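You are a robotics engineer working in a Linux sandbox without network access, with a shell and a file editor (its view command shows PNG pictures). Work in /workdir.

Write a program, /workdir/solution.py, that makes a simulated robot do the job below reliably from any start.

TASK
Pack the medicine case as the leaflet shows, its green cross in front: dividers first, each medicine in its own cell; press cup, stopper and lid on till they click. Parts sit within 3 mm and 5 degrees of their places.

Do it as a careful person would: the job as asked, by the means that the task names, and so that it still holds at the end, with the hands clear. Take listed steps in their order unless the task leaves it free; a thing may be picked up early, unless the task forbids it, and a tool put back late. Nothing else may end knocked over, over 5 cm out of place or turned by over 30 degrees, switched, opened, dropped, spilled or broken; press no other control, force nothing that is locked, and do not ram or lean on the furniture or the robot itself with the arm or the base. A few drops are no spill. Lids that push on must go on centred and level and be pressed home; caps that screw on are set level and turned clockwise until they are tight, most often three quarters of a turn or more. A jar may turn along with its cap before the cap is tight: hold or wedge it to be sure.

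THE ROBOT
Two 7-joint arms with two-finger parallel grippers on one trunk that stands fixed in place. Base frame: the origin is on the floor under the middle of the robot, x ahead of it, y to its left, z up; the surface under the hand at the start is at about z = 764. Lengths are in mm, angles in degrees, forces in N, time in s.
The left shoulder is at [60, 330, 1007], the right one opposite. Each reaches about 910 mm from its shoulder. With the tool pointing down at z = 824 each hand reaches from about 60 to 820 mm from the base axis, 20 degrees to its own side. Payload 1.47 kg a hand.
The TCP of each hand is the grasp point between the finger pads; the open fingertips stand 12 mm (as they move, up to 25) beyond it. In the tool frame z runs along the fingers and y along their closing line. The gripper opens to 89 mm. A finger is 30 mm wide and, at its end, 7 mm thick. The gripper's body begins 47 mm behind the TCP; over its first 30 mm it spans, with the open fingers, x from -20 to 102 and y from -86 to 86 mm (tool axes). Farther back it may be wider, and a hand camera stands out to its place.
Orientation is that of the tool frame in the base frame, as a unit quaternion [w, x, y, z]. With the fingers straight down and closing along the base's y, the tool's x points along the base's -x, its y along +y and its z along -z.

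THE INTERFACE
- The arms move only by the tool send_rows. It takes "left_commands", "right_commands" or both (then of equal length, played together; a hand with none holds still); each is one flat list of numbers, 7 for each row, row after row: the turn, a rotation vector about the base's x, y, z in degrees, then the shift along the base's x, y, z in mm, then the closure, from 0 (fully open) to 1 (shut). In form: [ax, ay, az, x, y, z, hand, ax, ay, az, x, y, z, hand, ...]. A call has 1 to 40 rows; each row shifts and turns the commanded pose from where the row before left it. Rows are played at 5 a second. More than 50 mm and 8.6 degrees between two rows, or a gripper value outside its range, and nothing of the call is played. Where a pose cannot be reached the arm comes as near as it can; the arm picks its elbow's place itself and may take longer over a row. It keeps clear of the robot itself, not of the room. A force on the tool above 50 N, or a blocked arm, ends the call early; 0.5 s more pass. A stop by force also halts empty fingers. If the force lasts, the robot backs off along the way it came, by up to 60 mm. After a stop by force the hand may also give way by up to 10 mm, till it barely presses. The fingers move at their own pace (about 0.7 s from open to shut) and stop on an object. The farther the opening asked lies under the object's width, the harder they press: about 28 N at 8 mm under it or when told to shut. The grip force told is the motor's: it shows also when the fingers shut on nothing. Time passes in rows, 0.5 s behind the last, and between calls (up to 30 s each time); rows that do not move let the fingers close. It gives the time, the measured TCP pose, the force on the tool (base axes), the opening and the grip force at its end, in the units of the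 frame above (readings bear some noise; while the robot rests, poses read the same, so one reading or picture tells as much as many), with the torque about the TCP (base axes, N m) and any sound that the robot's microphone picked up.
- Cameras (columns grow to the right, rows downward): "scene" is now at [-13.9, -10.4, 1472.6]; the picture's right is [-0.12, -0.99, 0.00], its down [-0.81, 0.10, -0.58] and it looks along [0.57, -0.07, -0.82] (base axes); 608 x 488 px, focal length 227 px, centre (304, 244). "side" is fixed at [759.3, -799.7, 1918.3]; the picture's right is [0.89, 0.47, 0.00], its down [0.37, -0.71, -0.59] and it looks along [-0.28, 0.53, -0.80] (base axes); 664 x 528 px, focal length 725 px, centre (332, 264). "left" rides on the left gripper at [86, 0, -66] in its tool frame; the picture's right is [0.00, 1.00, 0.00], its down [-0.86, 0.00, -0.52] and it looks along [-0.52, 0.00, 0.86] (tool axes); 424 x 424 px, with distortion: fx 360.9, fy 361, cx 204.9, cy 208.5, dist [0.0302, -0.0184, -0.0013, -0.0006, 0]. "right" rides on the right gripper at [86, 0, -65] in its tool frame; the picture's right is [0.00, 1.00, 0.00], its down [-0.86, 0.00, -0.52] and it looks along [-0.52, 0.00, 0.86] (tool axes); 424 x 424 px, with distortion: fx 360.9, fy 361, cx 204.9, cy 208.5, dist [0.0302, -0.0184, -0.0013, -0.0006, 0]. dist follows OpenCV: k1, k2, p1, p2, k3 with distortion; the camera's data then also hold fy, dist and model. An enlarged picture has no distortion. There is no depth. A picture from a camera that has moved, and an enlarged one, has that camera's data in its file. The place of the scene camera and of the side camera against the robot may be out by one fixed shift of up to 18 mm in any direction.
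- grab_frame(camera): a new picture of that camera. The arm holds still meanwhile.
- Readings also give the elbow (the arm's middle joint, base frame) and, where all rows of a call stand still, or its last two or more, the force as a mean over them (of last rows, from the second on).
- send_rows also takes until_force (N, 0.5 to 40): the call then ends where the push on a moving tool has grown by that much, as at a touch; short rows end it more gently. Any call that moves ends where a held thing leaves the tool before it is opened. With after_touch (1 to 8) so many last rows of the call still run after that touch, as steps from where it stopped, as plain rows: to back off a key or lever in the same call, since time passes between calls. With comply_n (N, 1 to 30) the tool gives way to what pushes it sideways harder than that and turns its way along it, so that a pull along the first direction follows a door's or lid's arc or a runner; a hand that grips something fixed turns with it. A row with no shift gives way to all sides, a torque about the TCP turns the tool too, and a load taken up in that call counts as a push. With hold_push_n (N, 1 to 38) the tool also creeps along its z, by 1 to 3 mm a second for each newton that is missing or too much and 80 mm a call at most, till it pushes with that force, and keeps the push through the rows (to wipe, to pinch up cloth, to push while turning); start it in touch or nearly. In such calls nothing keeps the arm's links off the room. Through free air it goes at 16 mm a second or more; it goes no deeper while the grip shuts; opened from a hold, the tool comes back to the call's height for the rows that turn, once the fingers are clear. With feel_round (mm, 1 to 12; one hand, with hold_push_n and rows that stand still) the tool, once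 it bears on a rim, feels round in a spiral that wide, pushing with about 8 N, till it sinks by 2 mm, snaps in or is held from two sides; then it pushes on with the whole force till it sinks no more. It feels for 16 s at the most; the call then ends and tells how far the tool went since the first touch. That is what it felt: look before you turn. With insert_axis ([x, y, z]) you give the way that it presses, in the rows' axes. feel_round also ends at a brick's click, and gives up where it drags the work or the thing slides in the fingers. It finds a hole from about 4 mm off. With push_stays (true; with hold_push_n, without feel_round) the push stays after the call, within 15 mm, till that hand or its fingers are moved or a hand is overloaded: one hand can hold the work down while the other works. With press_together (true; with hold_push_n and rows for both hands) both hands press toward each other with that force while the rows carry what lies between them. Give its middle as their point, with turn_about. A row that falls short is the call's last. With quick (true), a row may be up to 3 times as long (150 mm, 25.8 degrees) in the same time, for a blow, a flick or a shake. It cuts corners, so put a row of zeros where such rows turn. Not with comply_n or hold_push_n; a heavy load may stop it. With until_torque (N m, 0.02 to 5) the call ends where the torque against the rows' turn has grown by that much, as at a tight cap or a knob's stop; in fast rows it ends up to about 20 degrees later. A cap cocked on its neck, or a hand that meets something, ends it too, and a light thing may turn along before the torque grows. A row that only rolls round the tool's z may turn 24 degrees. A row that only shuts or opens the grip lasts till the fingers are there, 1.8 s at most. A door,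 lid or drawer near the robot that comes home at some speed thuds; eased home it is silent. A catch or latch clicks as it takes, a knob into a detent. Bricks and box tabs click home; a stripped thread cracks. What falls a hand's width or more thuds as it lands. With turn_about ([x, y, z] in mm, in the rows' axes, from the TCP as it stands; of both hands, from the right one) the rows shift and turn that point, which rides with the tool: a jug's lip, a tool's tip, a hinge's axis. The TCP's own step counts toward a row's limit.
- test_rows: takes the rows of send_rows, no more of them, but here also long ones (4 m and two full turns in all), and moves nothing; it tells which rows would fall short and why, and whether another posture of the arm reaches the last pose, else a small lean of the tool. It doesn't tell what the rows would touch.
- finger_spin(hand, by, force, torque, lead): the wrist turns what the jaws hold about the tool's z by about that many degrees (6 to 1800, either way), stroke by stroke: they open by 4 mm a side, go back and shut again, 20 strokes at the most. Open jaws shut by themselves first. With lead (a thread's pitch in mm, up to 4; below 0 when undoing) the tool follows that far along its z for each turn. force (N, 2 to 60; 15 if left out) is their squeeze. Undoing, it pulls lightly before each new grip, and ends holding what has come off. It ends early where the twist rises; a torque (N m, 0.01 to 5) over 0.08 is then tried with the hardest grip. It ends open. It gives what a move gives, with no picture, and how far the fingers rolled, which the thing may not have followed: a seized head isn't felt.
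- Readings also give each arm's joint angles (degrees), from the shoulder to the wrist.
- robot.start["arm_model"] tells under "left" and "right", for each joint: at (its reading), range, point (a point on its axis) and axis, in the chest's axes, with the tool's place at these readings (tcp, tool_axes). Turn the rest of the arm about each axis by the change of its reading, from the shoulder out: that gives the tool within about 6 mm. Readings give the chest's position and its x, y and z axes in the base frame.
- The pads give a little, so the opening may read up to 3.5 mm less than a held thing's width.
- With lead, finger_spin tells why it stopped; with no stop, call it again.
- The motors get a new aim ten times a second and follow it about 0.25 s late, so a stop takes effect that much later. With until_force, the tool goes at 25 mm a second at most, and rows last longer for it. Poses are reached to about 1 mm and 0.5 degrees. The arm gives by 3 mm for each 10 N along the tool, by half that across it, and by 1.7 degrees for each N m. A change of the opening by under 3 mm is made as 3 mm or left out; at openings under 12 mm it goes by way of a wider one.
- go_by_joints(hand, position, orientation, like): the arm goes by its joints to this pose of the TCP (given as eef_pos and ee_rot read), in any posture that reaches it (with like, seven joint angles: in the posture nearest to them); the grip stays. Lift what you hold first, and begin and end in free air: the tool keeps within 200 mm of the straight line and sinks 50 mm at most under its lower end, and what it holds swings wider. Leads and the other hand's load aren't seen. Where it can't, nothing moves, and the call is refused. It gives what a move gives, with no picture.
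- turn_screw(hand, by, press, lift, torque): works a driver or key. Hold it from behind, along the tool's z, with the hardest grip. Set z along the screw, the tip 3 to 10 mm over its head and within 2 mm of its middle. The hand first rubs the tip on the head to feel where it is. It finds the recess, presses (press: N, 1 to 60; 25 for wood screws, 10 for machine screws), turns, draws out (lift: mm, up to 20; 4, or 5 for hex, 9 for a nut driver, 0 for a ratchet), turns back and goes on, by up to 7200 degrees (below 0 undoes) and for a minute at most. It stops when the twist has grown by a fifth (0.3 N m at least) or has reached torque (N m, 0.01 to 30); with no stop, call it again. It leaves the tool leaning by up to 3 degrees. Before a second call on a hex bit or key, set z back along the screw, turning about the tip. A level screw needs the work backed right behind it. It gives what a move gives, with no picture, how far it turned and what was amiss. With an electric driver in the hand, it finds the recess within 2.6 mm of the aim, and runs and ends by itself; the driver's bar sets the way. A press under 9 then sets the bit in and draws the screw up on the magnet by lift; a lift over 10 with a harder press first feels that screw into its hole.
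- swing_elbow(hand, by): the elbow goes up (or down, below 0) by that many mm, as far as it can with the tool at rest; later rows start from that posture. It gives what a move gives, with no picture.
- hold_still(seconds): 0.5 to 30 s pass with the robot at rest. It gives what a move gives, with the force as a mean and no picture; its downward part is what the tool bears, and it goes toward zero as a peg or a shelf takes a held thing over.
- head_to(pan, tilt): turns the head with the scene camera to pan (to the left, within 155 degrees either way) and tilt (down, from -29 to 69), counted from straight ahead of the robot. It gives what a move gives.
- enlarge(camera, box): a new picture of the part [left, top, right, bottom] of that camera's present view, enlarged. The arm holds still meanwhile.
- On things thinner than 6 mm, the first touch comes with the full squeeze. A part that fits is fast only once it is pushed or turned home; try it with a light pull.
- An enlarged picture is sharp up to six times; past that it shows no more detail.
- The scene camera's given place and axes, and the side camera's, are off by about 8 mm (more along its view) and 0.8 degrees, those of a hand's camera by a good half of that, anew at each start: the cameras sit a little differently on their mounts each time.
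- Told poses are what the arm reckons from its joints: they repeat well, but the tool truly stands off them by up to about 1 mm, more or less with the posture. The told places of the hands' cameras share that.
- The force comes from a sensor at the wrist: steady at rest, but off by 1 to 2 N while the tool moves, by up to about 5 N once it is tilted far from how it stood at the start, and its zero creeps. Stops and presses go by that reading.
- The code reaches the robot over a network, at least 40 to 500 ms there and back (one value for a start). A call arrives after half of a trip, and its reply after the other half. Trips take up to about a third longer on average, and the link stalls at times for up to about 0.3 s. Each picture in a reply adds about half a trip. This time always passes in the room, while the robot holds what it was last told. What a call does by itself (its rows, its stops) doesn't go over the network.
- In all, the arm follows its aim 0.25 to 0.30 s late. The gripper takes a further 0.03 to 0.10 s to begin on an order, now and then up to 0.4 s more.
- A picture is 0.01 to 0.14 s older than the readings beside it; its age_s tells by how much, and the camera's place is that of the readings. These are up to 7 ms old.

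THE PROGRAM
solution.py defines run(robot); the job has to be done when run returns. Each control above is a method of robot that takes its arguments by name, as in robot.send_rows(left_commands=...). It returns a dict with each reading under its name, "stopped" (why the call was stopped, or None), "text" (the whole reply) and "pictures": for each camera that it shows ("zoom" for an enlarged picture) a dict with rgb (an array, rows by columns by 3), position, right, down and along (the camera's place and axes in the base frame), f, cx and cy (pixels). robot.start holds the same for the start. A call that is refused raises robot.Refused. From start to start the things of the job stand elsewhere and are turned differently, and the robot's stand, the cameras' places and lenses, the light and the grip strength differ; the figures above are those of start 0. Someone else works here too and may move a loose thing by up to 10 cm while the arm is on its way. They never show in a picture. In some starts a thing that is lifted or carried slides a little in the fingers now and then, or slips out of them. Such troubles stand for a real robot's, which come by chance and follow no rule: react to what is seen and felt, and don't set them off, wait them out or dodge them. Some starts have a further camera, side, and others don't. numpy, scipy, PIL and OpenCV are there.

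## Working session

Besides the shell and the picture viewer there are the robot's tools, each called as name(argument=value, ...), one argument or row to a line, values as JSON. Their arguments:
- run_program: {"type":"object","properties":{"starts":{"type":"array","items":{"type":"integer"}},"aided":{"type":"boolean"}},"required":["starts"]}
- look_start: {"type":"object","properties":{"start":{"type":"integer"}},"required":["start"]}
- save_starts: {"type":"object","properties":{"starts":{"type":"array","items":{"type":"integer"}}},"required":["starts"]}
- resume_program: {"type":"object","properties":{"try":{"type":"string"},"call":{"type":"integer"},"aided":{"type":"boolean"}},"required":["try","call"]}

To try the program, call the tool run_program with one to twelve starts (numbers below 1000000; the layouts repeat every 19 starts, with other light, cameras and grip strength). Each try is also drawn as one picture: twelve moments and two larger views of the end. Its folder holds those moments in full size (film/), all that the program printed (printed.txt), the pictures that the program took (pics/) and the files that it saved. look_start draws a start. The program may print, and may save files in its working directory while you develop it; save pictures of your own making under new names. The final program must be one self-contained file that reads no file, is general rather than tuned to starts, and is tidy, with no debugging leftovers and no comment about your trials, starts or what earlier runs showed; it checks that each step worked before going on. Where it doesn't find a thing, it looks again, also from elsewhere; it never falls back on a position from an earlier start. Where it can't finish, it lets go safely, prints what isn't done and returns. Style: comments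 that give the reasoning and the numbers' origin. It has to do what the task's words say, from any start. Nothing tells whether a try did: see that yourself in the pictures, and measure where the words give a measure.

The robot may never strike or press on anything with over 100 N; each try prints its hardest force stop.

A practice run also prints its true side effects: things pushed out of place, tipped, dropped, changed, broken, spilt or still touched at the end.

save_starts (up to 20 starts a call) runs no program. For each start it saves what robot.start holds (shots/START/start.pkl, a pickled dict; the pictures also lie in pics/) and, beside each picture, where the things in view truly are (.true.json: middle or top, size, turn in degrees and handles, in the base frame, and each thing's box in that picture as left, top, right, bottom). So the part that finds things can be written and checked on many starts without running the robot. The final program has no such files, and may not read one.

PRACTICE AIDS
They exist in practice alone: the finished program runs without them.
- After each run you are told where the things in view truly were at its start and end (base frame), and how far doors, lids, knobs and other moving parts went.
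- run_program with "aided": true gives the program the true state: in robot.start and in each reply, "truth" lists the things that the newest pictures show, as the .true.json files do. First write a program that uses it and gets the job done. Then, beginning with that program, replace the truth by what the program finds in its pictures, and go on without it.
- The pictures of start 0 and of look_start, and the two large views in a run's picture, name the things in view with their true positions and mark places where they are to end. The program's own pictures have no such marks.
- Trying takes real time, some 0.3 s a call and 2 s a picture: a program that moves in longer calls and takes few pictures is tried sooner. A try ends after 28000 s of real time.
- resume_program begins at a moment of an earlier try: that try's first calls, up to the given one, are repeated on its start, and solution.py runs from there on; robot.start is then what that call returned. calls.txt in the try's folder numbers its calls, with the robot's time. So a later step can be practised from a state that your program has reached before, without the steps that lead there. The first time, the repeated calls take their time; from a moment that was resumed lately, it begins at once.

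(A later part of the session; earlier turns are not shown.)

View /workdir/v/a.png

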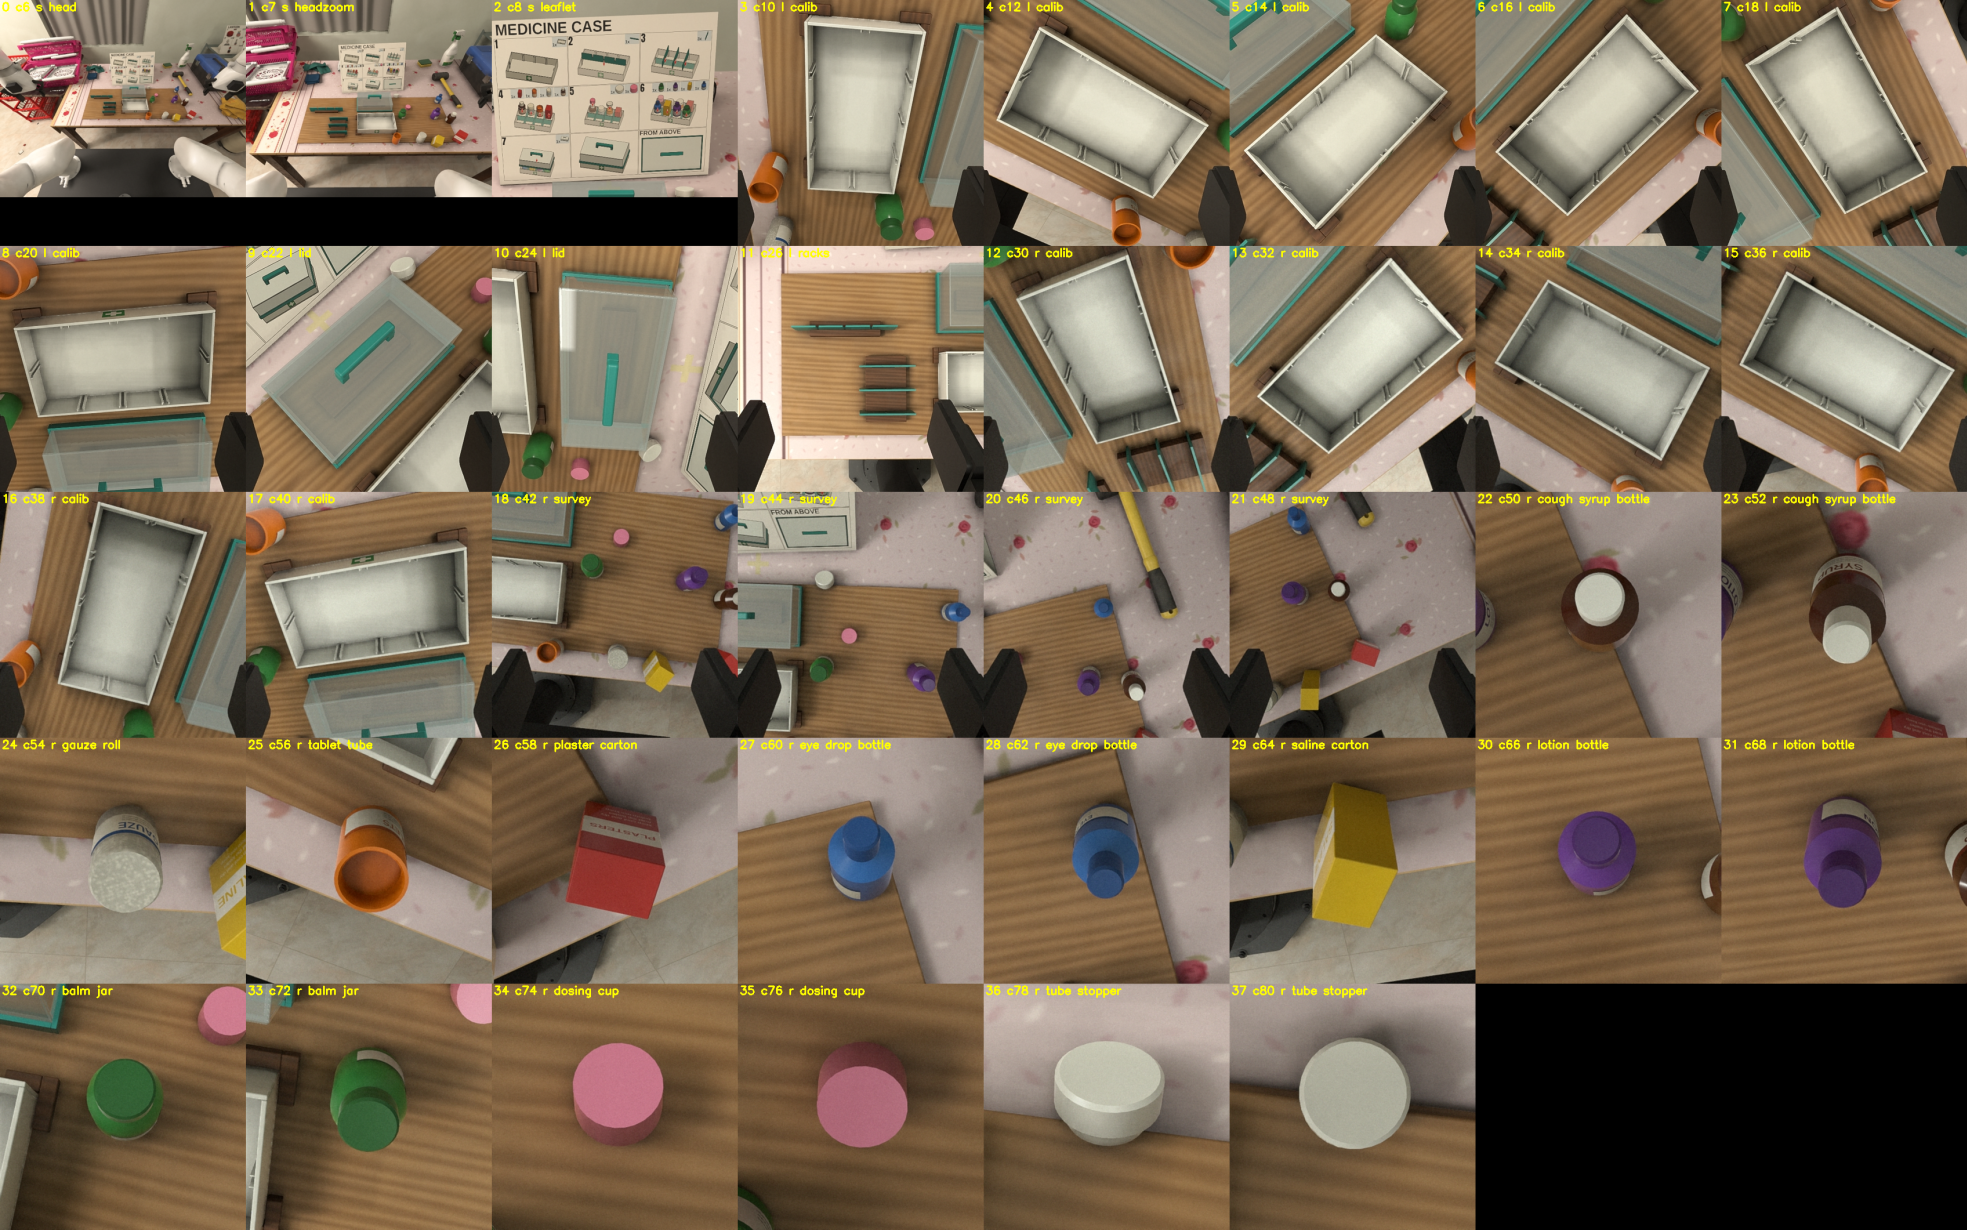

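```bash
cd /workdir && ls && wc -l src/*.py && cat src/a_head.py src/b_shapes.py
```

```text
__pycache__
collect.py
devlib.py
pics
rec.py
runs
sheet.py
shots
solution.py
src
start0
t1.py
t2.py
t3.py
v
vt.py
   78 src/a_head.py
   89 src/b_shapes.py
  214 src/c_vision.py
  152 src/d_arm.py
   23 src/z_harness.py
  556 total
"""Packs the medicine case: dividers, back row, stopper and cup, front row, lid.

Every part has a small solid model. A part is found by its colour, and measured by fitting the
model's edges to pictures from the hand cameras, which are first calibrated on the case itself.
Each part is measured where it stands, again in the fingers just above its place, and once more
after it is let go; whatever is not as it should be is picked up and placed anew.

Lengths are in mm, angles in degrees, forces in N. A pose is a 4 x 4 matrix.
"""
import itertools
import math

import cv2
import numpy as np
from scipy.spatial import ConvexHull
from scipy.spatial.transform import Rotation

X, Y, Z = np.eye(3)


class Trouble(Exception):
    """A step did not go as it should; the caller looks at the scene again and decides."""


# ------------------------------------------------------------------------------------ poses

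def unit(v):
    return v / np.maximum(np.linalg.norm(v, axis=-1, keepdims=True), 1e-9)


def turn(axis, degrees):
    return Rotation.from_rotvec(np.asarray(axis, float) * degrees, degrees=True).as_matrix()


def turn_vector(R):
    return Rotation.from_matrix(R).as_rotvec(degrees=True)


def angle_between(a, b):
    return math.degrees(math.acos(np.clip(unit(a) @ unit(b), -1, 1)))


def pose(p=(0, 0, 0), R=np.eye(3)):
    T = np.eye(4)
    T[:3, :3], T[:3, 3] = R, p
    return T


def inverse(T):
    return pose(-T[:3, :3].T @ T[:3, 3], T[:3, :3].T)


def apply(T, points):
    return np.asarray(points, float) @ T[:3, :3].T + T[:3, 3]


def shifted(T, by):
    return pose(T[:3, 3] + by, T[:3, :3])


def nudged(T, step):
    """T shifted by step[:3] and turned about its own origin by step[3:], in the base's axes."""
    return pose(T[:3, 3] + step[:3], turn(step[3:], 1) @ T[:3, :3])


def difference(T, start):
    """The step for which nudged(start, step) is T."""
    return np.r_[T[:3, 3] - start[:3, 3], turn_vector(T[:3, :3] @ start[:3, :3].T)]


def heading(v):
    return math.degrees(math.atan2(v[1], v[0]))


def pointing_down(yaw, lean=0.0):
    """Tool axes with the camera on the side `yaw` and the fingers leaning toward that side."""
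    return turn(Z, yaw) @ turn(Y, -lean) @ np.diag([1.0, -1.0, -1.0])


# ----------------------------------------------------------------------------- solid models

class Solid:
    """The convex hull of some points, kept as planes (normal, offset) and as edge samples."""

    def __init__(self, points, colour=None):
        self.points, self.colour = np.array(points, float), colour
        self.hull = ConvexHull(self.points)
        self.planes = np.unique(self.hull.equations.round(5), axis=0)
        self.middle = (self.points.min(0) + self.points.max(0)) / 2
        self.radius = np.linalg.norm(self.points - self.middle, axis=1).max()

    def distance(self, points):
        """Distance from the surface, below 0 inside; on the safe side near corners."""
        return (points @ self.planes[:, :3].T + self.planes[:, 3]).max(-1)

    def hides(self, eye, points, shrink):
        """Whether the solid, made smaller by `shrink`, lies between the eye and each point."""
        at_eye = self.planes[:, :3] @ eye + self.planes[:, 3] + shrink
        slope = (points - eye) @ self.planes[:, :3].T
        crossing = -at_eye / np.where(np.abs(slope) < 1e-9, 1e-9, slope)
        enters = np.where(slope < 0, crossing, 0).max(1)
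        leaves = np.where(slope >= 0, crossing, 1).min(1)
        return np.maximum(enters, 0) < np.minimum(leaves, 1)

    def edge_samples(self, spacing):
        """Rows of (point, direction, normal of one face, normal of the other)."""
        normals, rows = self.hull.equations[:, :3], []
        for face, (corners, others) in enumerate(zip(self.hull.simplices, self.hull.neighbors)):
            for k, other in enumerate(others):
                if other > face and normals[face] @ normals[other] < 0.9999:
                    a, b = self.points[np.delete(corners, k)]
                    count = max(1, round(np.linalg.norm(b - a) / spacing))
                    rows += [np.r_[a + (b - a) * (i + 0.5) / count, unit(b - a),
                                   normals[face], normals[other]] for i in range(count)]
        return np.array(rows).reshape(-1, 4, 3)


def box(x, y, z, colour=None):
    """A box; each extent is a (from, to) pair, or a size about zero."""
    spans = [s if isinstance(s, tuple) else (-s / 2, s / 2) for s in (x, y, z)]
    return Solid(list(itertools.product(*spans)), colour)


def lathe(profile, colour=None, sides=40):
    """A solid of revolution about z, from its (radius, height) points."""
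    around = np.arange(sides) * 2 * math.pi / sides
    return Solid([(r * math.cos(a), r * math.sin(a), z) for r, z in profile for a in around], colour)


def plate(outline, colour, thickness=3.0):
    """A flat solid in the y-z plane, from its (y, z) corners."""
    return Solid([(x, y, z) for y, z in outline for x in (-thickness / 2, thickness / 2)], colour)


class Shape:
    """A part's model: convex solids, with the origin under the middle of its foot."""

    def __init__(self, *solids, spacing=2.5, see_through=()):
        self.solids = solids
        self.opaque = [s for s in solids if s not in see_through]
        self.points = np.vstack([s.points for s in solids])
        self.height = self.points[:, 2].max()
        self.middle = (self.points.min(0) + self.points.max(0)) / 2
        self.radius = np.linalg.norm(self.points - self.middle, axis=1).max()
        samples = [s.edge_samples(spacing) for s in self.opaque]
        colours = np.concatenate([[s.colour] * len(e) for s, e in zip(self.opaque, samples)])
        samples = np.vstack(samples)
        # Where two solids meet flush there is no edge to see: of the four quarters round a
        # square edge, an even number is then filled.
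        p, _, a, b = samples.transpose(1, 0, 2)
        filled = sum(self.distance(p + 0.2 * (i * a + j * b), self.opaque) < 0
                     for i in (-1, 1) for j in (-1, 1))
        real = (np.abs((a * b).sum(1)) > 0.1) | (filled % 2 == 1)
        self.samples, self.colours = samples[real], colours[real]

    def distance(self, points, solids=None):
        return np.min([s.distance(points) for s in solids or self.solids], axis=0)

    def edges(self, eye):
        """Creases and outlines that face the eye: point, direction, way out, outline's colour."""
        p, along, a, b = self.samples.transpose(1, 0, 2)
        sight = unit(eye - p)
        faces_a, faces_b = (a * sight).sum(1) > 0, (b * sight).sum(1) > 0
        outline = faces_a != faces_b
        keep = outline | (faces_a & faces_b & ((a * b).sum(1) < 0.9))
        return p[keep], along[keep], unit(a + b)[keep], np.where(outline, self.colours, None)[keep]
```

```bash
cd /workdir && cat src/c_vision.py src/d_arm.py src/z_harness.py
```

```text
# ------------------------------------------------------------------------------------ seeing

class Camera:
    """What is learnt about one camera: its true seat on its mount, and its colour cast."""

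    def __init__(self, name):
        self.name, self.correction, self.white = name, np.eye(4), np.ones(3)


class View:
    """One undistorted picture with its camera's pose, and the (shape, pose) of the grippers."""

    def __init__(self, picture, camera, grippers=()):
        self.camera, self.grippers = camera, list(grippers)
        self.rgb = picture["rgb"].astype(np.float32)
        axes = np.array([picture["right"], picture["down"], picture["along"]]).T
        self.told = pose(picture["position"], Rotation.from_matrix(axes).as_matrix())
        self.f, self.centre = picture["f"], np.array([picture["cx"], picture["cy"]]) - 0.5
        self.size = np.array(self.rgb.shape[1::-1])
        # In logarithms an edge is as strong in shade as in light.
        self.log = cv2.GaussianBlur(np.log(self.rgb + 14), (0, 0), 0.8)
        self.masks = {}

    @property
    def pose(self):
        return self.told @ self.camera.correction

    def project(self, points, camera_pose=None):
        q = apply(inverse(self.pose if camera_pose is None else camera_pose), points)
        return self.centre + self.f * q[..., :2] / np.maximum(q[..., 2:], 1)

    def on_level(self, pixels, z):
        """Where the rays through these pixels meet the height z."""
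        pixels = np.asarray(pixels, float)
        rays = np.c_[(pixels - self.centre) / self.f, np.ones(len(pixels))] @ self.pose[:3, :3].T
        return self.pose[:3, 3] + rays * (z - self.pose[2, 3]) / np.minimum(rays[:, 2:], -0.01)

    def pixels_per_mm(self, point):
        return self.f / max(apply(inverse(self.pose), point)[2], 1)

    def contains(self, pixels, border=0):
        return ((pixels >= border) & (pixels <= self.size - 1 - border)).all(-1)

    def mask(self, colour):
        if colour not in self.masks:
            self.masks[colour] = colour_mask(self, colour)
        return self.masks[colour]

    def silhouette(self, shape, T, solids=None):
        image = np.zeros(self.rgb.shape[:2], np.uint8)
        for solid in solids or shape.solids:
            corners = np.clip(self.project(apply(T, solid.points)), -9000, 9000)
            cv2.fillConvexPoly(image, cv2.convexHull((corners * 8).astype(np.int32)), 1, shift=3)
        return image > 0

    def hidden(self, points, things, shrink):
        """Which of the points lie behind one of the (shape, pose) things."""
        hidden = np.zeros(len(points), bool)
        for shape, T in things:
            eye, local = apply(inverse(T), self.pose[:3, 3]), apply(inverse(T), points)
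            sight = unit(local - eye)
            for solid in shape.opaque:
                near = np.linalg.norm(np.cross(solid.middle - eye, sight), axis=1) < solid.radius + 3
                near &= ~hidden
                if near.any():
                    hidden[near] = solid.hides(eye, local[near], shrink)
        return hidden


def sample(image, pixels):
    pixels = pixels.astype(np.float32)
    return cv2.remap(image, pixels[..., 0], pixels[..., 1], cv2.INTER_LINEAR,
                     borderMode=cv2.BORDER_REPLICATE)


def smooth_rows(rows, sigma):
    return cv2.GaussianBlur(rows, (2 * math.ceil(3 * sigma) + 1, 1), sigma,
                            borderType=cv2.BORDER_REPLICATE)


class Traces:
    """A model's visible edges in one view, and what the picture holds along a line across each.

    `strength[i, k]` tells how much the picture looks like an edge at `offsets[k]` pixels from the
    i-th edge point; `slopes[i]` how far that point moves across its edge as the pose is nudged.
    """

    def __init__(self, view, shape, T, others, reach):
        self.view, self.scale = view, view.pixels_per_mm(apply(T, shape.middle))
        local, along, outward, colours = shape.edges(apply(inverse(T), view.pose[:3, 3]))
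        points = apply(T, local)
        pixels = view.project(points)
        tangents = view.project(apply(T, local + along)) - pixels
        keep = view.contains(pixels, 3) & (np.linalg.norm(tangents, axis=1) > 0.15 * self.scale)
        keep[keep] = ~view.hidden(points[keep], [(shape, T)], 0.25)
        self.unhindered = int(keep.sum())
        keep[keep] = ~view.hidden(points[keep], list(others) + view.grippers, -0.7)
        self.local, self.points, self.pixels = local[keep], points[keep], pixels[keep]
        self.count, self.colours = int(keep.sum()), colours[keep]
        if not self.count:
            return
        tangents = unit(tangents[keep])
        normals = tangents[:, ::-1] * [1, -1]
        out = view.project(self.points + outward[keep] @ T[:3, :3].T) - self.pixels
        self.normals = normals * np.where((normals * out).sum(1) < 0, -1, 1)[:, None]
        self.half = int(reach * self.scale) + 6
        self.offsets = np.arange(-self.half, self.half + 1)
        self.line = self.pixels[:, None] + self.offsets[:, None] * self.normals[:, None]
        span = float(np.clip(0.5 * self.scale, 0.8, 2.5))    # averaging along the edge, for grain
        profile = sum(sample(view.log, self.line + k * span * tangents[:, None])
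                      for k in (-1, 0, 1)) / 3
        self.gradient = np.linalg.norm(np.gradient(profile, axis=1), axis=2)
        # Wood grain and shading are soft slopes: only what stands out from its flanks counts.
        crisp = self.gradient - cv2.erode(self.gradient, np.ones((1, 7), np.uint8))
        self.strength = (crisp / (crisp + 0.03)).astype(np.float32)
        about = apply(T, shape.middle)
        moves = [np.broadcast_to(axis, self.points.shape) for axis in (X, Y, Z)]
        moves += [np.cross(axis, self.points - about) * math.pi / 180 for axis in (X, Y, Z)]
        self.slopes = np.array([((view.project(self.points + 0.1 * m) - self.pixels)
                                 * self.normals).sum(1) * 10 for m in moves]).T

    def colour_steps(self, width):
        """High where the part's colour lies just inside an outline and not just outside it."""
        steps = np.zeros_like(self.strength)
        width = max(2, round(width * self.scale))
        kernel = np.r_[np.ones(width), 0, -np.ones(width)].astype(np.float32)[None] / width
        for colour in set(self.colours) - {None}:
            rows = self.colours == colour
            steps[rows] = cv2.filter2D(sample(self.view.mask(colour), self.line[rows]), -1, kernel,
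                                       borderType=cv2.BORDER_REPLICATE)
        return steps

    def nearest_edges(self, within):
        """For each point the offset (px) of the best edge about `within` mm of it, and its worth."""
        g = self.gradient
        peaks = np.zeros(g.shape, bool)
        peaks[:, 1:-1] = (g[:, 1:-1] >= g[:, :-2]) & (g[:, 1:-1] > g[:, 2:])
        nearness = np.exp(-0.5 * (self.offsets / max(within * self.scale, 0.9)) ** 2)
        worth = peaks * self.strength * nearness
        rows, k = np.arange(self.count), np.clip(worth.argmax(1), 1, len(self.offsets) - 2)
        left, top, right = g[rows, k - 1], g[rows, k], g[rows, k + 1]
        fraction = np.clip((right - left) / (2 * (2 * top - left - right) + 1e-9), -0.5, 0.5)
        return self.offsets[k] + fraction, worth[rows, k]


def moved(shape, T, step):
    """T shifted by step[:3] and turned by step[3:] about the shape's middle."""
    about = apply(T, shape.middle)
    return nudged(pose(about), step) @ pose(-about) @ T


def fit(shape, T, views, freedom, others=(), search=True):
    """The pose near T at which the model's edges lie best on the pictures' edges, and how well.

    The columns of `freedom` (6 x n) are the steps by which T may be wrong. They are searched at
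    random, ever more narrowly, for the best sum of edge and colour evidence; least squares on the
    nearest edges then finishes. The quality is the mean edge strength at the model's edges.
    """
    random, start = np.random.default_rng(0), T
    to_free = np.linalg.pinv(freedom)
    span = np.linalg.norm(freedom[:3], axis=0) + np.linalg.norm(freedom[3:], axis=0) * shape.radius / 80
    widest = span.max()

    def traces(reach):
        found = [Traces(view, shape, T, others, reach) for view in views]
        return [t for t in found if t.count > 5]

    def drift():
        return to_free @ np.r_[apply(T, shape.middle) - apply(start, shape.middle),
                               difference(T, start)[3:]]

    reach = widest
    while search and reach > 0.9:
        seen = traces(1.6 * reach)
        if not seen:
            return T, 0.0
        best, spread = np.zeros(len(span)), np.minimum(1, reach / span)
        for narrowing in (1, 0.5, 0.25):
            blur = max(reach * narrowing / 7, 0.2)
            tries = best + random.uniform(-1, 1, (700, len(span))) * spread * narrowing
            tries[0] = best
            score = -0.01 * ((tries + drift()) ** 2).sum(1)
            for t in seen:
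                rows = np.arange(0, t.count, 1 + t.count // 220)
                width = max(blur * t.scale, 0.6)
                edges = cv2.dilate(t.strength, np.ones((1, 2 * int(width) + 1), np.uint8))
                evidence = smooth_rows(edges, width) + t.colour_steps(4 * blur)
                k = np.rint(tries @ (t.slopes[rows] @ freedom).T).astype(int) + t.half
                score += evidence[rows, np.clip(k, 0, 2 * t.half)].mean(1) / len(seen)
            best = tries[score.argmax()]
        T = moved(shape, T, freedom @ best)
        reach *= 0.45
    for within in (0.9, 0.6, 0.4, 0.3):
        seen = traces(3 * within)
        if not seen:
            return T, 0.0
        A, b = [np.eye(len(span))], [-drift()]
        for t in seen:
            offset, worth = t.nearest_edges(within)
            weight = np.sqrt(worth) / max(0.4 * t.scale, 0.7)
            A.append(t.slopes @ freedom * weight[:, None])
            b.append(offset * weight)
        T = moved(shape, T, freedom @ np.linalg.lstsq(np.vstack(A), np.concatenate(b), rcond=None)[0])
    seen = traces(1)
    worth = [t.nearest_edges(0.4)[1] for t in seen]
    return T, float(np.concatenate(worth).mean()) if seen else 0.0


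def free(shift, rise, tilt, yaw):
    """Freedom for `fit`, in the base's axes; what is given as 0 is held fixed."""
    steps = np.diag([shift, shift, rise, tilt, tilt, yaw]).astype(float)
    return steps[:, steps.any(0)]


# ------------------------------------------------------------------------------------- arms

FULL_OPENING = 88.9
ROW_SHIFT, ROW_TURN, MOST_ROWS = 45.0, 8.0, 40      # a little under the interface's limits
CAMERA_AT = np.array([86.0, 0.0, -66.0])            # in the tool frame, as the interface tells
CAMERA_ALONG = np.array([-0.518, 0.0, 0.855])
WRIST_BEHIND, WRIST_ASIDE = 247.0, 76.0             # from the TCP to joint 6, from arm_model
LONGEST_REACH = 636.0                               # shoulder to joint 6; 649 is fully stretched
JOINT_MARGIN = np.array([20, 10, 20, 8, 40, 10, 20])    # the arm picks its own elbow: leave room


class Link:
    """The robot, with its latest readings and the sounds heard so far."""

    def __init__(self, robot):
        self.robot, self.readings, self.sounds = robot, dict(robot.start), []

    def call(self, control, **arguments):
        try:
            reply = getattr(self.robot, control)(**arguments)
        except self.robot.Refused as refusal:
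            raise Trouble(f"{control} was refused: {refusal}") from None
        self.readings.update(reply)
        if reply.get("heard"):
            self.sounds.append(str(reply["heard"]))
        return reply


class Arm:
    """One arm. Rows are steps from the commanded pose, so that pose is tracked in `aim`."""

    def __init__(self, link, name):
        self.link, self.name = link, name
        self.side = 1 if name == "left" else -1
        start = link.robot.start
        self.model = {k: np.array(v) for k, v in start["arm_model"][name].items()}
        self.chest = pose(start["chest position"], np.array(start["chest axes"]).T)
        self.shoulder = apply(self.chest, self.model["point"][0])
        self.aim, self.asked = self.pose, self.opening

    def reading(self, what):
        return np.array(self.link.readings[f"{self.name}_{what}"], float)

    @property
    def pose(self):
        w, x, y, z = self.reading("ee_rot")
        return pose(self.reading("eef_pos"), Rotation.from_quat([x, y, z, w]).as_matrix())

    @property
    def opening(self):
        return float(self.reading("gripper_width"))

    @property
    def force(self):
        return self.reading("wrist_force")

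    def forward(self, joints):
        """The tool's pose at these joint angles, and each joint's axis and a point on it."""
        T, axes, points = self.chest, [], []
        turns = Rotation.from_rotvec(self.model["axis"] * (joints - self.model["at"])[:, None],
                                     degrees=True).as_matrix()
        for R, axis, point in zip(turns, self.model["axis"], self.model["point"]):
            axes.append(T[:3, :3] @ axis)
            points.append(apply(T, point))
            T = T @ pose(point - R @ point, R)
        tool = T @ pose(self.model["tcp"], self.model["tool_axes"].T)
        return tool, np.array(axes), np.array(points)

    def stretch(self, T):
        """The least distance from the shoulder to the wrist with which the tool can be at T."""
        d = T[:3, 3] - WRIST_BEHIND * T[:3, 2] - self.shoulder
        along = d @ T[:3, 2]
        return math.hypot(along, math.sqrt(max(d @ d - along ** 2, 0)) - WRIST_ASIDE)

    def posture(self, T, margin=1.0):
        """Joint angles for T with the elbow straight up; None if they are near their limits."""
        if not 175 < self.stretch(T) < LONGEST_REACH + 10 * (1 - margin):
            return None
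        d = T[:3, 3] - WRIST_BEHIND * T[:3, 2] - self.shoulder
        joints = np.array([-self.side * heading(d), 15, 0, 100, 0, 65, 0.0])
        free = [0, 1, 3, 4, 5, 6]
        for count in range(30):
            tool, axes, points = self.forward(joints)
            if count == 0:      # begin with joint 7 on the right side of its circle
                x = T[:3, 0] - T[:3, 2] * (T[:3, 0] @ tool[:3, 2]) / max(T[:3, 2] @ tool[:3, 2], 0.3)
                joints[6] = math.degrees(math.atan2(np.cross(tool[:3, 0], x) @ axes[6],
                                                    tool[:3, 0] @ x))
                continue
            error = difference(T, tool) * [1, 1, 1, 4, 4, 4]    # a degree counts as 4 mm
            if np.abs(error).max() < 0.3:
                joints[6] = (joints[6] + 180) % 360 - 180
                low, high = self.model["range"].T
                room = np.minimum(joints - low, high - joints)
                return joints if (room > margin * JOINT_MARGIN).all() else None
            J = np.c_[np.cross(axes, tool[:3, 3] - points) * math.pi / 180, 4 * axes][free].T
            step = np.linalg.solve(J.T @ J + 0.02 * np.eye(6), J.T @ error)
            joints[free] += step * min(1, 25 / np.abs(step).max())
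            joints[3] = max(joints[3], 26)      # keep the elbow bent the usual way
        return None

    def rows_through(self, poses, step=ROW_SHIFT):
        rows, last = [], self.aim
        closure = float(np.clip(1 - self.asked / FULL_OPENING, 0, 1))
        for T in poses:
            d = difference(T, last)
            count = max(1, math.ceil(max(np.linalg.norm(d[:3]) / step,
                                         np.linalg.norm(d[3:]) / ROW_TURN)))
            rows += [[*map(float, d[3:] / count), *map(float, d[:3] / count), closure]] * count
            last = T
        return rows

    def move(self, *poses, step=ROW_SHIFT, touch=None):
        """Goes straight through the poses; with `touch` (N), True if that force ended the move."""
        rows = self.rows_through(poses, step)
        options = {"until_force": float(touch)} if touch else {}
        for first in range(0, len(rows), MOST_ROWS):
            flat = sum(rows[first:first + MOST_ROWS], [])
            reply = self.link.call("send_rows", **{f"{self.name}_commands": flat}, **options)
            short = [text for key, text in reply.items() if "out of reach" in key]
            if reply["stopped"] or short:
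                self.resume_aim()
                if touch and "as much as was asked" in str(reply["stopped"]):
                    return True
                raise Trouble(f"the {self.name} arm stopped: {reply['stopped'] or short[0]}")
        self.aim = poses[-1]
        return False

    def resume_aim(self):
        """After a stop the robot commands the pose that it has reached."""
        self.aim = self.pose

    def open_to(self, width):
        self.asked = min(width, FULL_OPENING)
        self.move(self.aim)

    def way_to(self, T):
        """Poses along the straight line to T that turn the wrist the way its joints allow."""
        here, there = self.posture(self.aim, margin=0), self.posture(T, margin=0)
        if here is None or there is None:
            return [T]
        count = int(np.abs(there - here)[4:].max() // 45) + 1
        return [pose(self.aim[:3, 3] + (T[:3, 3] - self.aim[:3, 3]) * part,
                     self.forward(here + (there - here) * part)[0][:3, :3])
                for part in np.arange(1, count) / count] + [T]

    def go_by_joints(self, T):
        x, y, z, w = Rotation.from_matrix(T[:3, :3]).as_quat()
        self.link.call("go_by_joints", hand=self.name, position=T[:3, 3].tolist(),
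                       orientation=[w, x, y, z], like=self.posture(T, margin=0).tolist())
        self.resume_aim()


# ---- development harness: records every call for offline replay
import pickle as _pickle, time as _time
_run = run
class _Rec:
    def __init__(s, robot):
        s.r = robot; s.Refused = robot.Refused; s.start = robot.start; s.log = []; s.tag = ''
    def __getattr__(s, name):
        def f(**kw):
            try: rep = getattr(s.r, name)(**kw)
            except s.Refused as e:
                s.log.append(dict(call=name, kw=kw, refused=str(e), tag=s.tag)); raise
            keep = dict(rep)
            keep['pictures'] = {c: dict(p, rgb=cv2.imencode('.png', p['rgb'], [cv2.IMWRITE_PNG_COMPRESSION, 1])[1]) for c, p in rep.get('pictures', {}).items()}
            s.log.append(dict(call=name, kw=kw, reply=keep, tag=s.tag))
            return rep
        return f
def run(robot):
    rec = _Rec(robot); t0 = _time.time()
    try: _run(rec)
    finally:
        _pickle.dump(dict(start=rec.start, log=rec.log), open('rec.pkl', 'wb'))
        print('wall %.0f s, cpu %.0f s, %d calls, %d pictures' % (_time.time() - t0, _time.process_time(), len(rec.log), sum(len(e.get('reply', {}).get('pictures', {})) for e in rec.log)))
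```

```bash
cd /workdir && cat rec.py vt.py t3.py sheet.py collect.py; ls runs
```

```text
import pickle,cv2,numpy as np,glob,sys
from sheet import sheet
def load(run):
    if not run.startswith('runs/'): run=glob.glob('/workdir/runs/%s*'%run)[0]
    d=pickle.load(open(run+'/rec.pkl','rb'))
    for e in d['log']:
        for p in e.get('reply',{}).get('pictures',{}).values(): p['rgb']=cv2.imdecode(p['rgb'],1)
    return d
def pics(d):
    read=dict(d['start']); out=[]
    for i,e in enumerate(d['log']):
        r=e.get('reply',{}); read.update(r)
        for c,p in r.get('pictures',{}).items(): out.append(dict(i=i+1,tag=e['tag'],cam=e['kw']['camera'],pic=p,read=dict(read),truth=r.get('truth')))
    return out
if __name__=='__main__':
    P=pics(load(sys.argv[1])); sel=eval('list(range(len(P)))[%s]'%sys.argv[2]) if ':' in sys.argv[2] else eval('['+sys.argv[2]+']')
    ims=[]
    for k in sel:
        e=P[k]; im=e['pic']['rgb'][:,:,::-1].copy()
        if im.shape[1]>424: im=cv2.resize(im,(424,int(424*im.shape[0]/im.shape[1])),interpolation=cv2.INTER_AREA)
        cv2.putText(im,f"{k} c{e['i']} {e['cam'][0]} {e['tag']}",(3,18),0,0.65,(0,255,255),2); ims.append(im)
    sheet(ims,int(sys.argv[3]),'v/a.png',float(sys.argv[4]) if len(sys.argv)>4 else None)
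# offline helpers
from rec import *
import time
np.set_printoptions(precision=2,suppress=True,linewidth=160)
def draw(view,shape,T,im=None,others=(),k=1,col=(0,255,0)):
    if im is None: im=cv2.resize(np.clip((view.rgb[:,:,::-1]/255)**0.75*255,0,255).astype(np.uint8),None,fx=k,fy=k,interpolation=cv2.INTER_CUBIC)
    t=Traces(view,shape,T,others,1)
    if t.count:
        o,w=t.nearest_edges(0.4)
        for p,ww in zip(t.pixels,w): cv2.circle(im,tuple(np.rint(((p+0.5)*k-0.5)*8).astype(int)),8,col if ww>0.25 else (0,0,255),-1,shift=3)
    return im
def truths(d):
    T={}
    for r in [d['start']]+[e.get('reply',{}) for e in d['log']]:
        for t in r.get('truth') or []:
            if t['name']=='short divider': T.setdefault('shorts',{})[round(t['centre'][0]/5)]=t
            T.setdefault(t['name'],t)
    T['K']=np.array(T['long divider']['centre'])-[105,290,17]
    return T
RUNS=sorted(glob.glob('/workdir/runs/01[12]_*'))
for f in ['a_head','b_shapes','c_vision']: exec(open(f'src/{f}.py').read())
exec(open('vt.py').read())
def colour_mask(view,colour):
    r=view.log; s=r.max(2)-r.min(2)
    return np.clip((0.35-s)/0.15,0,1).astype(np.float32)
CASE=Shape(box(112,206,(0,4),'white'),box((-56,-53),206,(4,40),'white'),box((53,56),206,(4,40),'white'),box(106,(-103,-100),(4,40),'white'),box(106,(100,103),(4,40),'white'),spacing=4)
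ims=[]
for run in RUNS[:3]:
    d=load(run); Tt=truths(d); P=pics(d); K=pose(Tt['K'])
    for e in P:
        if e['tag']=='calib':
            v=View(e['pic'],Camera(e['cam'])); t0=time.time()
            T,q=fit(CASE,K,[v],free(12,10,1,2)); T,q=fit(CASE,T,[v],free(1,2,1,1))
            print(run[-7:],e['cam'],difference(T,K),'%.2f %.2fs'%(q,time.time()-t0))
            if len(ims)<3: ims.append(draw(v,CASE,T,k=1.5))
sheet(ims,3,'v/a.png')
import sys,pickle,cv2,numpy as np
def sheet(ims,cols,out,size=None):
    h=max(i.shape[0] for i in ims); w=max(i.shape[1] for i in ims)
    ims=[cv2.copyMakeBorder(i,0,h-i.shape[0],0,w-i.shape[1],0) for i in ims]
    while len(ims)%cols: ims.append(np.zeros_like(ims[0]))
    s=np.vstack([np.hstack(ims[k:k+cols]) for k in range(0,len(ims),cols)])
    if size: s=cv2.resize(s,None,fx=size,fy=size,interpolation=cv2.INTER_AREA)
    cv2.imwrite(out,s)
if __name__=='__main__':
    L=pickle.load(open(sys.argv[1]+'/log.pkl','rb'))
    a,b=int(sys.argv[2]),int(sys.argv[3]); cols=int(sys.argv[4])
    ims=[]
    for i,e in list(enumerate(L))[a:b]:
        im=e['pic']['rgb'][:,:,::-1].copy(); cv2.putText(im,f"{i} {e['tag']}",(3,12),0,0.45,(0,255,255),1); ims.append(im)
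    sheet(ims,cols,'v/a.png',float(sys.argv[5]) if len(sys.argv)>5 else None)
def run(robot):
    link=Link(robot); L,R=Arm(link,'left'),Arm(link,'right')
    def park(a): return pose([330,a.side*470,1090],pointing_down(a.side*20,0))
    for a in (L,R):
        p=park(a); a.move(pose(p[:3,3],a.aim[:3,:3])); a.go_by_joints(p)
    link.call('head_to',pan=0,tilt=50)
    robot.tag='head'; r=link.call('grab_frame',camera='scene'); P=r['pictures']['scene']
    def pr(X):
        d=np.array(X,float)-P['position']; return np.array([P['cx']+P['f']*(d@P['right'])/(d@P['along']), P['cy']+P['f']*(d@P['down'])/(d@P['along'])])
    def zoom(c,box,tag):
        robot.tag=tag; H,W=(488,608) if c=='scene' else (424,424)
        box=np.array(box,float); box[[0,2]]+=max(0,-box[0])-max(0,box[2]-W); box[[1,3]]+=max(0,-box[1])-max(0,box[3]-H)
        return link.call('enlarge',camera=c,box=[int(round(v)) for v in box])
    T={}; S=[]
    for t in r['truth']+robot.start['truth']:
        if t['name']=='short divider': S.append(np.array(t['centre']))
        T[t['name']]=np.array(t['centre'])
    K=T['long divider']-[105,290,-3]
    q=np.array([pr([x,y,z]) for x,y,z in [(300,550,764),(300,-650,764),(1100,0,1050),(250,0,764)]])
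    zoom('scene',[*q.min(0),*q.max(0)],'headzoom')
    q=np.array([pr(K+d) for d in [(240,200,-20),(240,-240,-20),(480,200,250),(480,-240,250)]])
    zoom('scene',[*q.min(0),*q.max(0)],'leaflet')
    def look(a,target,dist,options,rad,tag):
        for yaw,lean in options:
            Rr=pointing_down(yaw,lean); t=pose(target-Rr@(CAMERA_ALONG*dist+CAMERA_AT),Rr)
            if a.posture(t) is not None and t[2,3]>900:
                try: a.move(*a.way_to(t),t)
                except Trouble as e: print(tag,e,a.reading('joint angles'),a.posture(t)); continue
                w=min(361*rad/dist,204)
                zoom(a.name,[0,0,424,424] if w==204 else [205-w,208-w,205+w,208+w],tag)
                dq=a.reading('joint angles')-a.posture(t)
                pass
                return
        print('no view',tag)
    for a in (L,R):
        az=heading(K-a.shoulder)
        for y,le in [(az+a.side*140,0),(az+a.side*75,10),(az,50),(az,20),(az-a.side*75,15),(az-a.side*140,5)]:
            look(a,K+[0,0,15],300,[(y,le+d) for d in (0,10,-10,20,-20)],135,'calib')
        if a is L:
            look(a,K+[155,0,0],330,[(az,50),(az,60)],150,'lid')
            look(a,K+[155,0,0],330,[(az+140,0),(az+140,-10),(az+140,-20)],150,'lid')
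            look(a,K+[30,270,0],400,[(0,31),(0,45)],999,'racks')
            look(a,K+[30,270,0],330,[(150,0),(150,-10),(120,0),(-120,0),(-120,-10)],999,'racks')
        else:
            for d in [(-20,-200),(170,-220),(170,-400),(-20,-420)]:
                tg=K+[*d,0]; az=heading(tg-a.shoulder)
                look(a,tg,400,[(az,le) for le in (31,40,50,20)],999,'survey')
            for n in ['cough syrup bottle','gauze roll','tablet tube','plaster carton','eye drop bottle','saline carton','lotion bottle','balm jar','dosing cup','tube stopper']:
                az=heading(T[n]-a.shoulder); rad=65 if T[n][2]>783 or 'tablet' in n or 'eye' in n else 40
                look(a,T[n],260,[(az,le) for le in (50,60,40)]+[(az+s*y,le) for y,le in ((130,10),(100,20),(60,30)) for s in (-1,1)],rad,n)
                look(a,T[n],260,[(az+s*y,le) for y,le in ((0,5),(0,15),(70,10),(110,5),(140,0),(140,-10),(140,-20),(0,30)) for s in (1,-1)],rad,n)
        a.move(shifted(a.aim,[0,0,max(0,1000-a.aim[2,3])*0.5])) if a.posture(shifted(a.aim,[0,0,50])) is not None else None
        a.move(*a.way_to(park(a)))
002_start2
003_start3
004_start4
005_start13
006_start11
007_start12
008_start13
009_start13
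010_start13
011_start20
012_start19
012_start24
012_start25
012_start26
012_start28
012_start29
012_start33
012_start34
012_start35
012_start36
```

```bash
cd /workdir && sed -i "s|if not run.startswith('runs/'): run=|if not run.startswith(('runs/','/')): run=|" rec.py && rm -f v/a.png && python3 t3.py
```

```text
start20 left [-2.91 -1.56 -8.57 -0.3  -0.02  0.1 ] 0.75 0.09s
start20 left [-1.33  3.28 -8.74 -0.27  0.7   0.21] 0.81 0.08s
start20 left [ 7.05 -1.61 -6.31 -0.07  0.05  0.15] 0.78 0.08s
start20 left [ 4.34  0.99 -8.05  0.22  0.4   0.18] 0.77 0.08s
start20 left [ 3.07 -2.71 -8.57  0.35 -0.1   0.11] 0.70 0.08s
start20 left [ 0.22 -3.68 -8.87 -0.18 -0.33  0.04] 0.79 0.08s
start20 right [-1.98 -0.19 -4.66  0.18  0.05  0.45] 0.79 0.08s
start20 right [-0.32 -3.4  -4.1  -0.14  0.54  0.42] 0.77 0.07s
start20 right [ 5.25 -1.51 -2.42 -0.49 -0.24  0.14] 0.69 0.08s
start20 right [ 4.54 -1.52 -3.55 -0.56 -0.06  0.35] 0.79 0.08s
start20 right [ 3.35  2.37 -3.84 -0.1  -0.8   0.35] 0.78 0.08s
start20 right [ 0.21  2.77 -4.37  0.21 -0.21  0.38] 0.78 0.07s
start19 left [-1.68  5.81  5.27  0.11  0.22 -0.09] 0.75 0.08s
start19 left [ 3.81  3.92  6.59  0.02  0.27 -0.01] 0.81 0.07s
start19 left [ 1.55  0.53  7.93 -0.18 -0.2  -0.01] 0.76 0.08s
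start19 left [ 3.99 -1.18  7.5  -0.13  0.03 -0.  ] 0.74 0.09s
start19 left [-0.12 -3.74  7.22 -0.12 -0.12 -0.07] 0.77 0.08s
start19 left [-4.78 -0.58  6.17 -0.01  0.13 -0.04] 0.77 0.07s
start19 right [ 1.79 -7.    2.39 -0.72 -0.31  0.06] 0.78 0.07s
start19 right [ 7.02 -1.04  3.34  0.13 -0.33  0.11] 0.77 0.08s
start19 right [ 0.64  4.49  6.26  0.62 -0.49  0.35] 0.79 0.08s
start19 right [ 2.6   6.61  4.55  0.73 -0.03  0.19] 0.76 0.08s
start19 right [-5.83  4.84  3.91  0.29  0.58  0.22] 0.77 0.07s
start19 right [-7.01 -3.03  2.75 -0.43  0.67  0.19] 0.77 0.07s
start24 left [-3.58 -1.94 -6.45  0.22  0.28  0.08] 0.75 0.07s
start24 left [-2.75  1.78 -6.92  0.12  0.4   0.18] 0.80 0.07s
start24 left [ 3.62 -0.89 -5.74 -0.29 -0.82  0.27] 0.73 0.08s
start24 left [ 1.26  1.03 -6.04  0.06 -0.12  0.17] 0.76 0.08s
start24 left [ 1.69 -1.68 -6.26 -0.19  0.07  0.14] 0.74 0.08s
start24 left [ 0.08 -3.   -6.11 -0.33  0.06  0.08] 0.80 0.07s
start24 right [ 5.27 -2.3   6.52  0.22 -0.53  0.21] 0.75 0.07s
start24 right [3.12 4.71 6.81 0.71 0.13 0.32] 0.77 0.08s
start24 right [-6.85  2.84  5.94  0.12  0.27  0.53] 0.73 0.07s
start24 right [-5.3   4.34  6.73  0.08  0.86  0.42] 0.83 0.07s
start24 right [-6.   -3.04  6.77 -0.72  0.17  0.35] 0.76 0.08s
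start24 right [-0.89 -6.4   6.5  -0.73 -0.44  0.21] 0.78 0.08s
```

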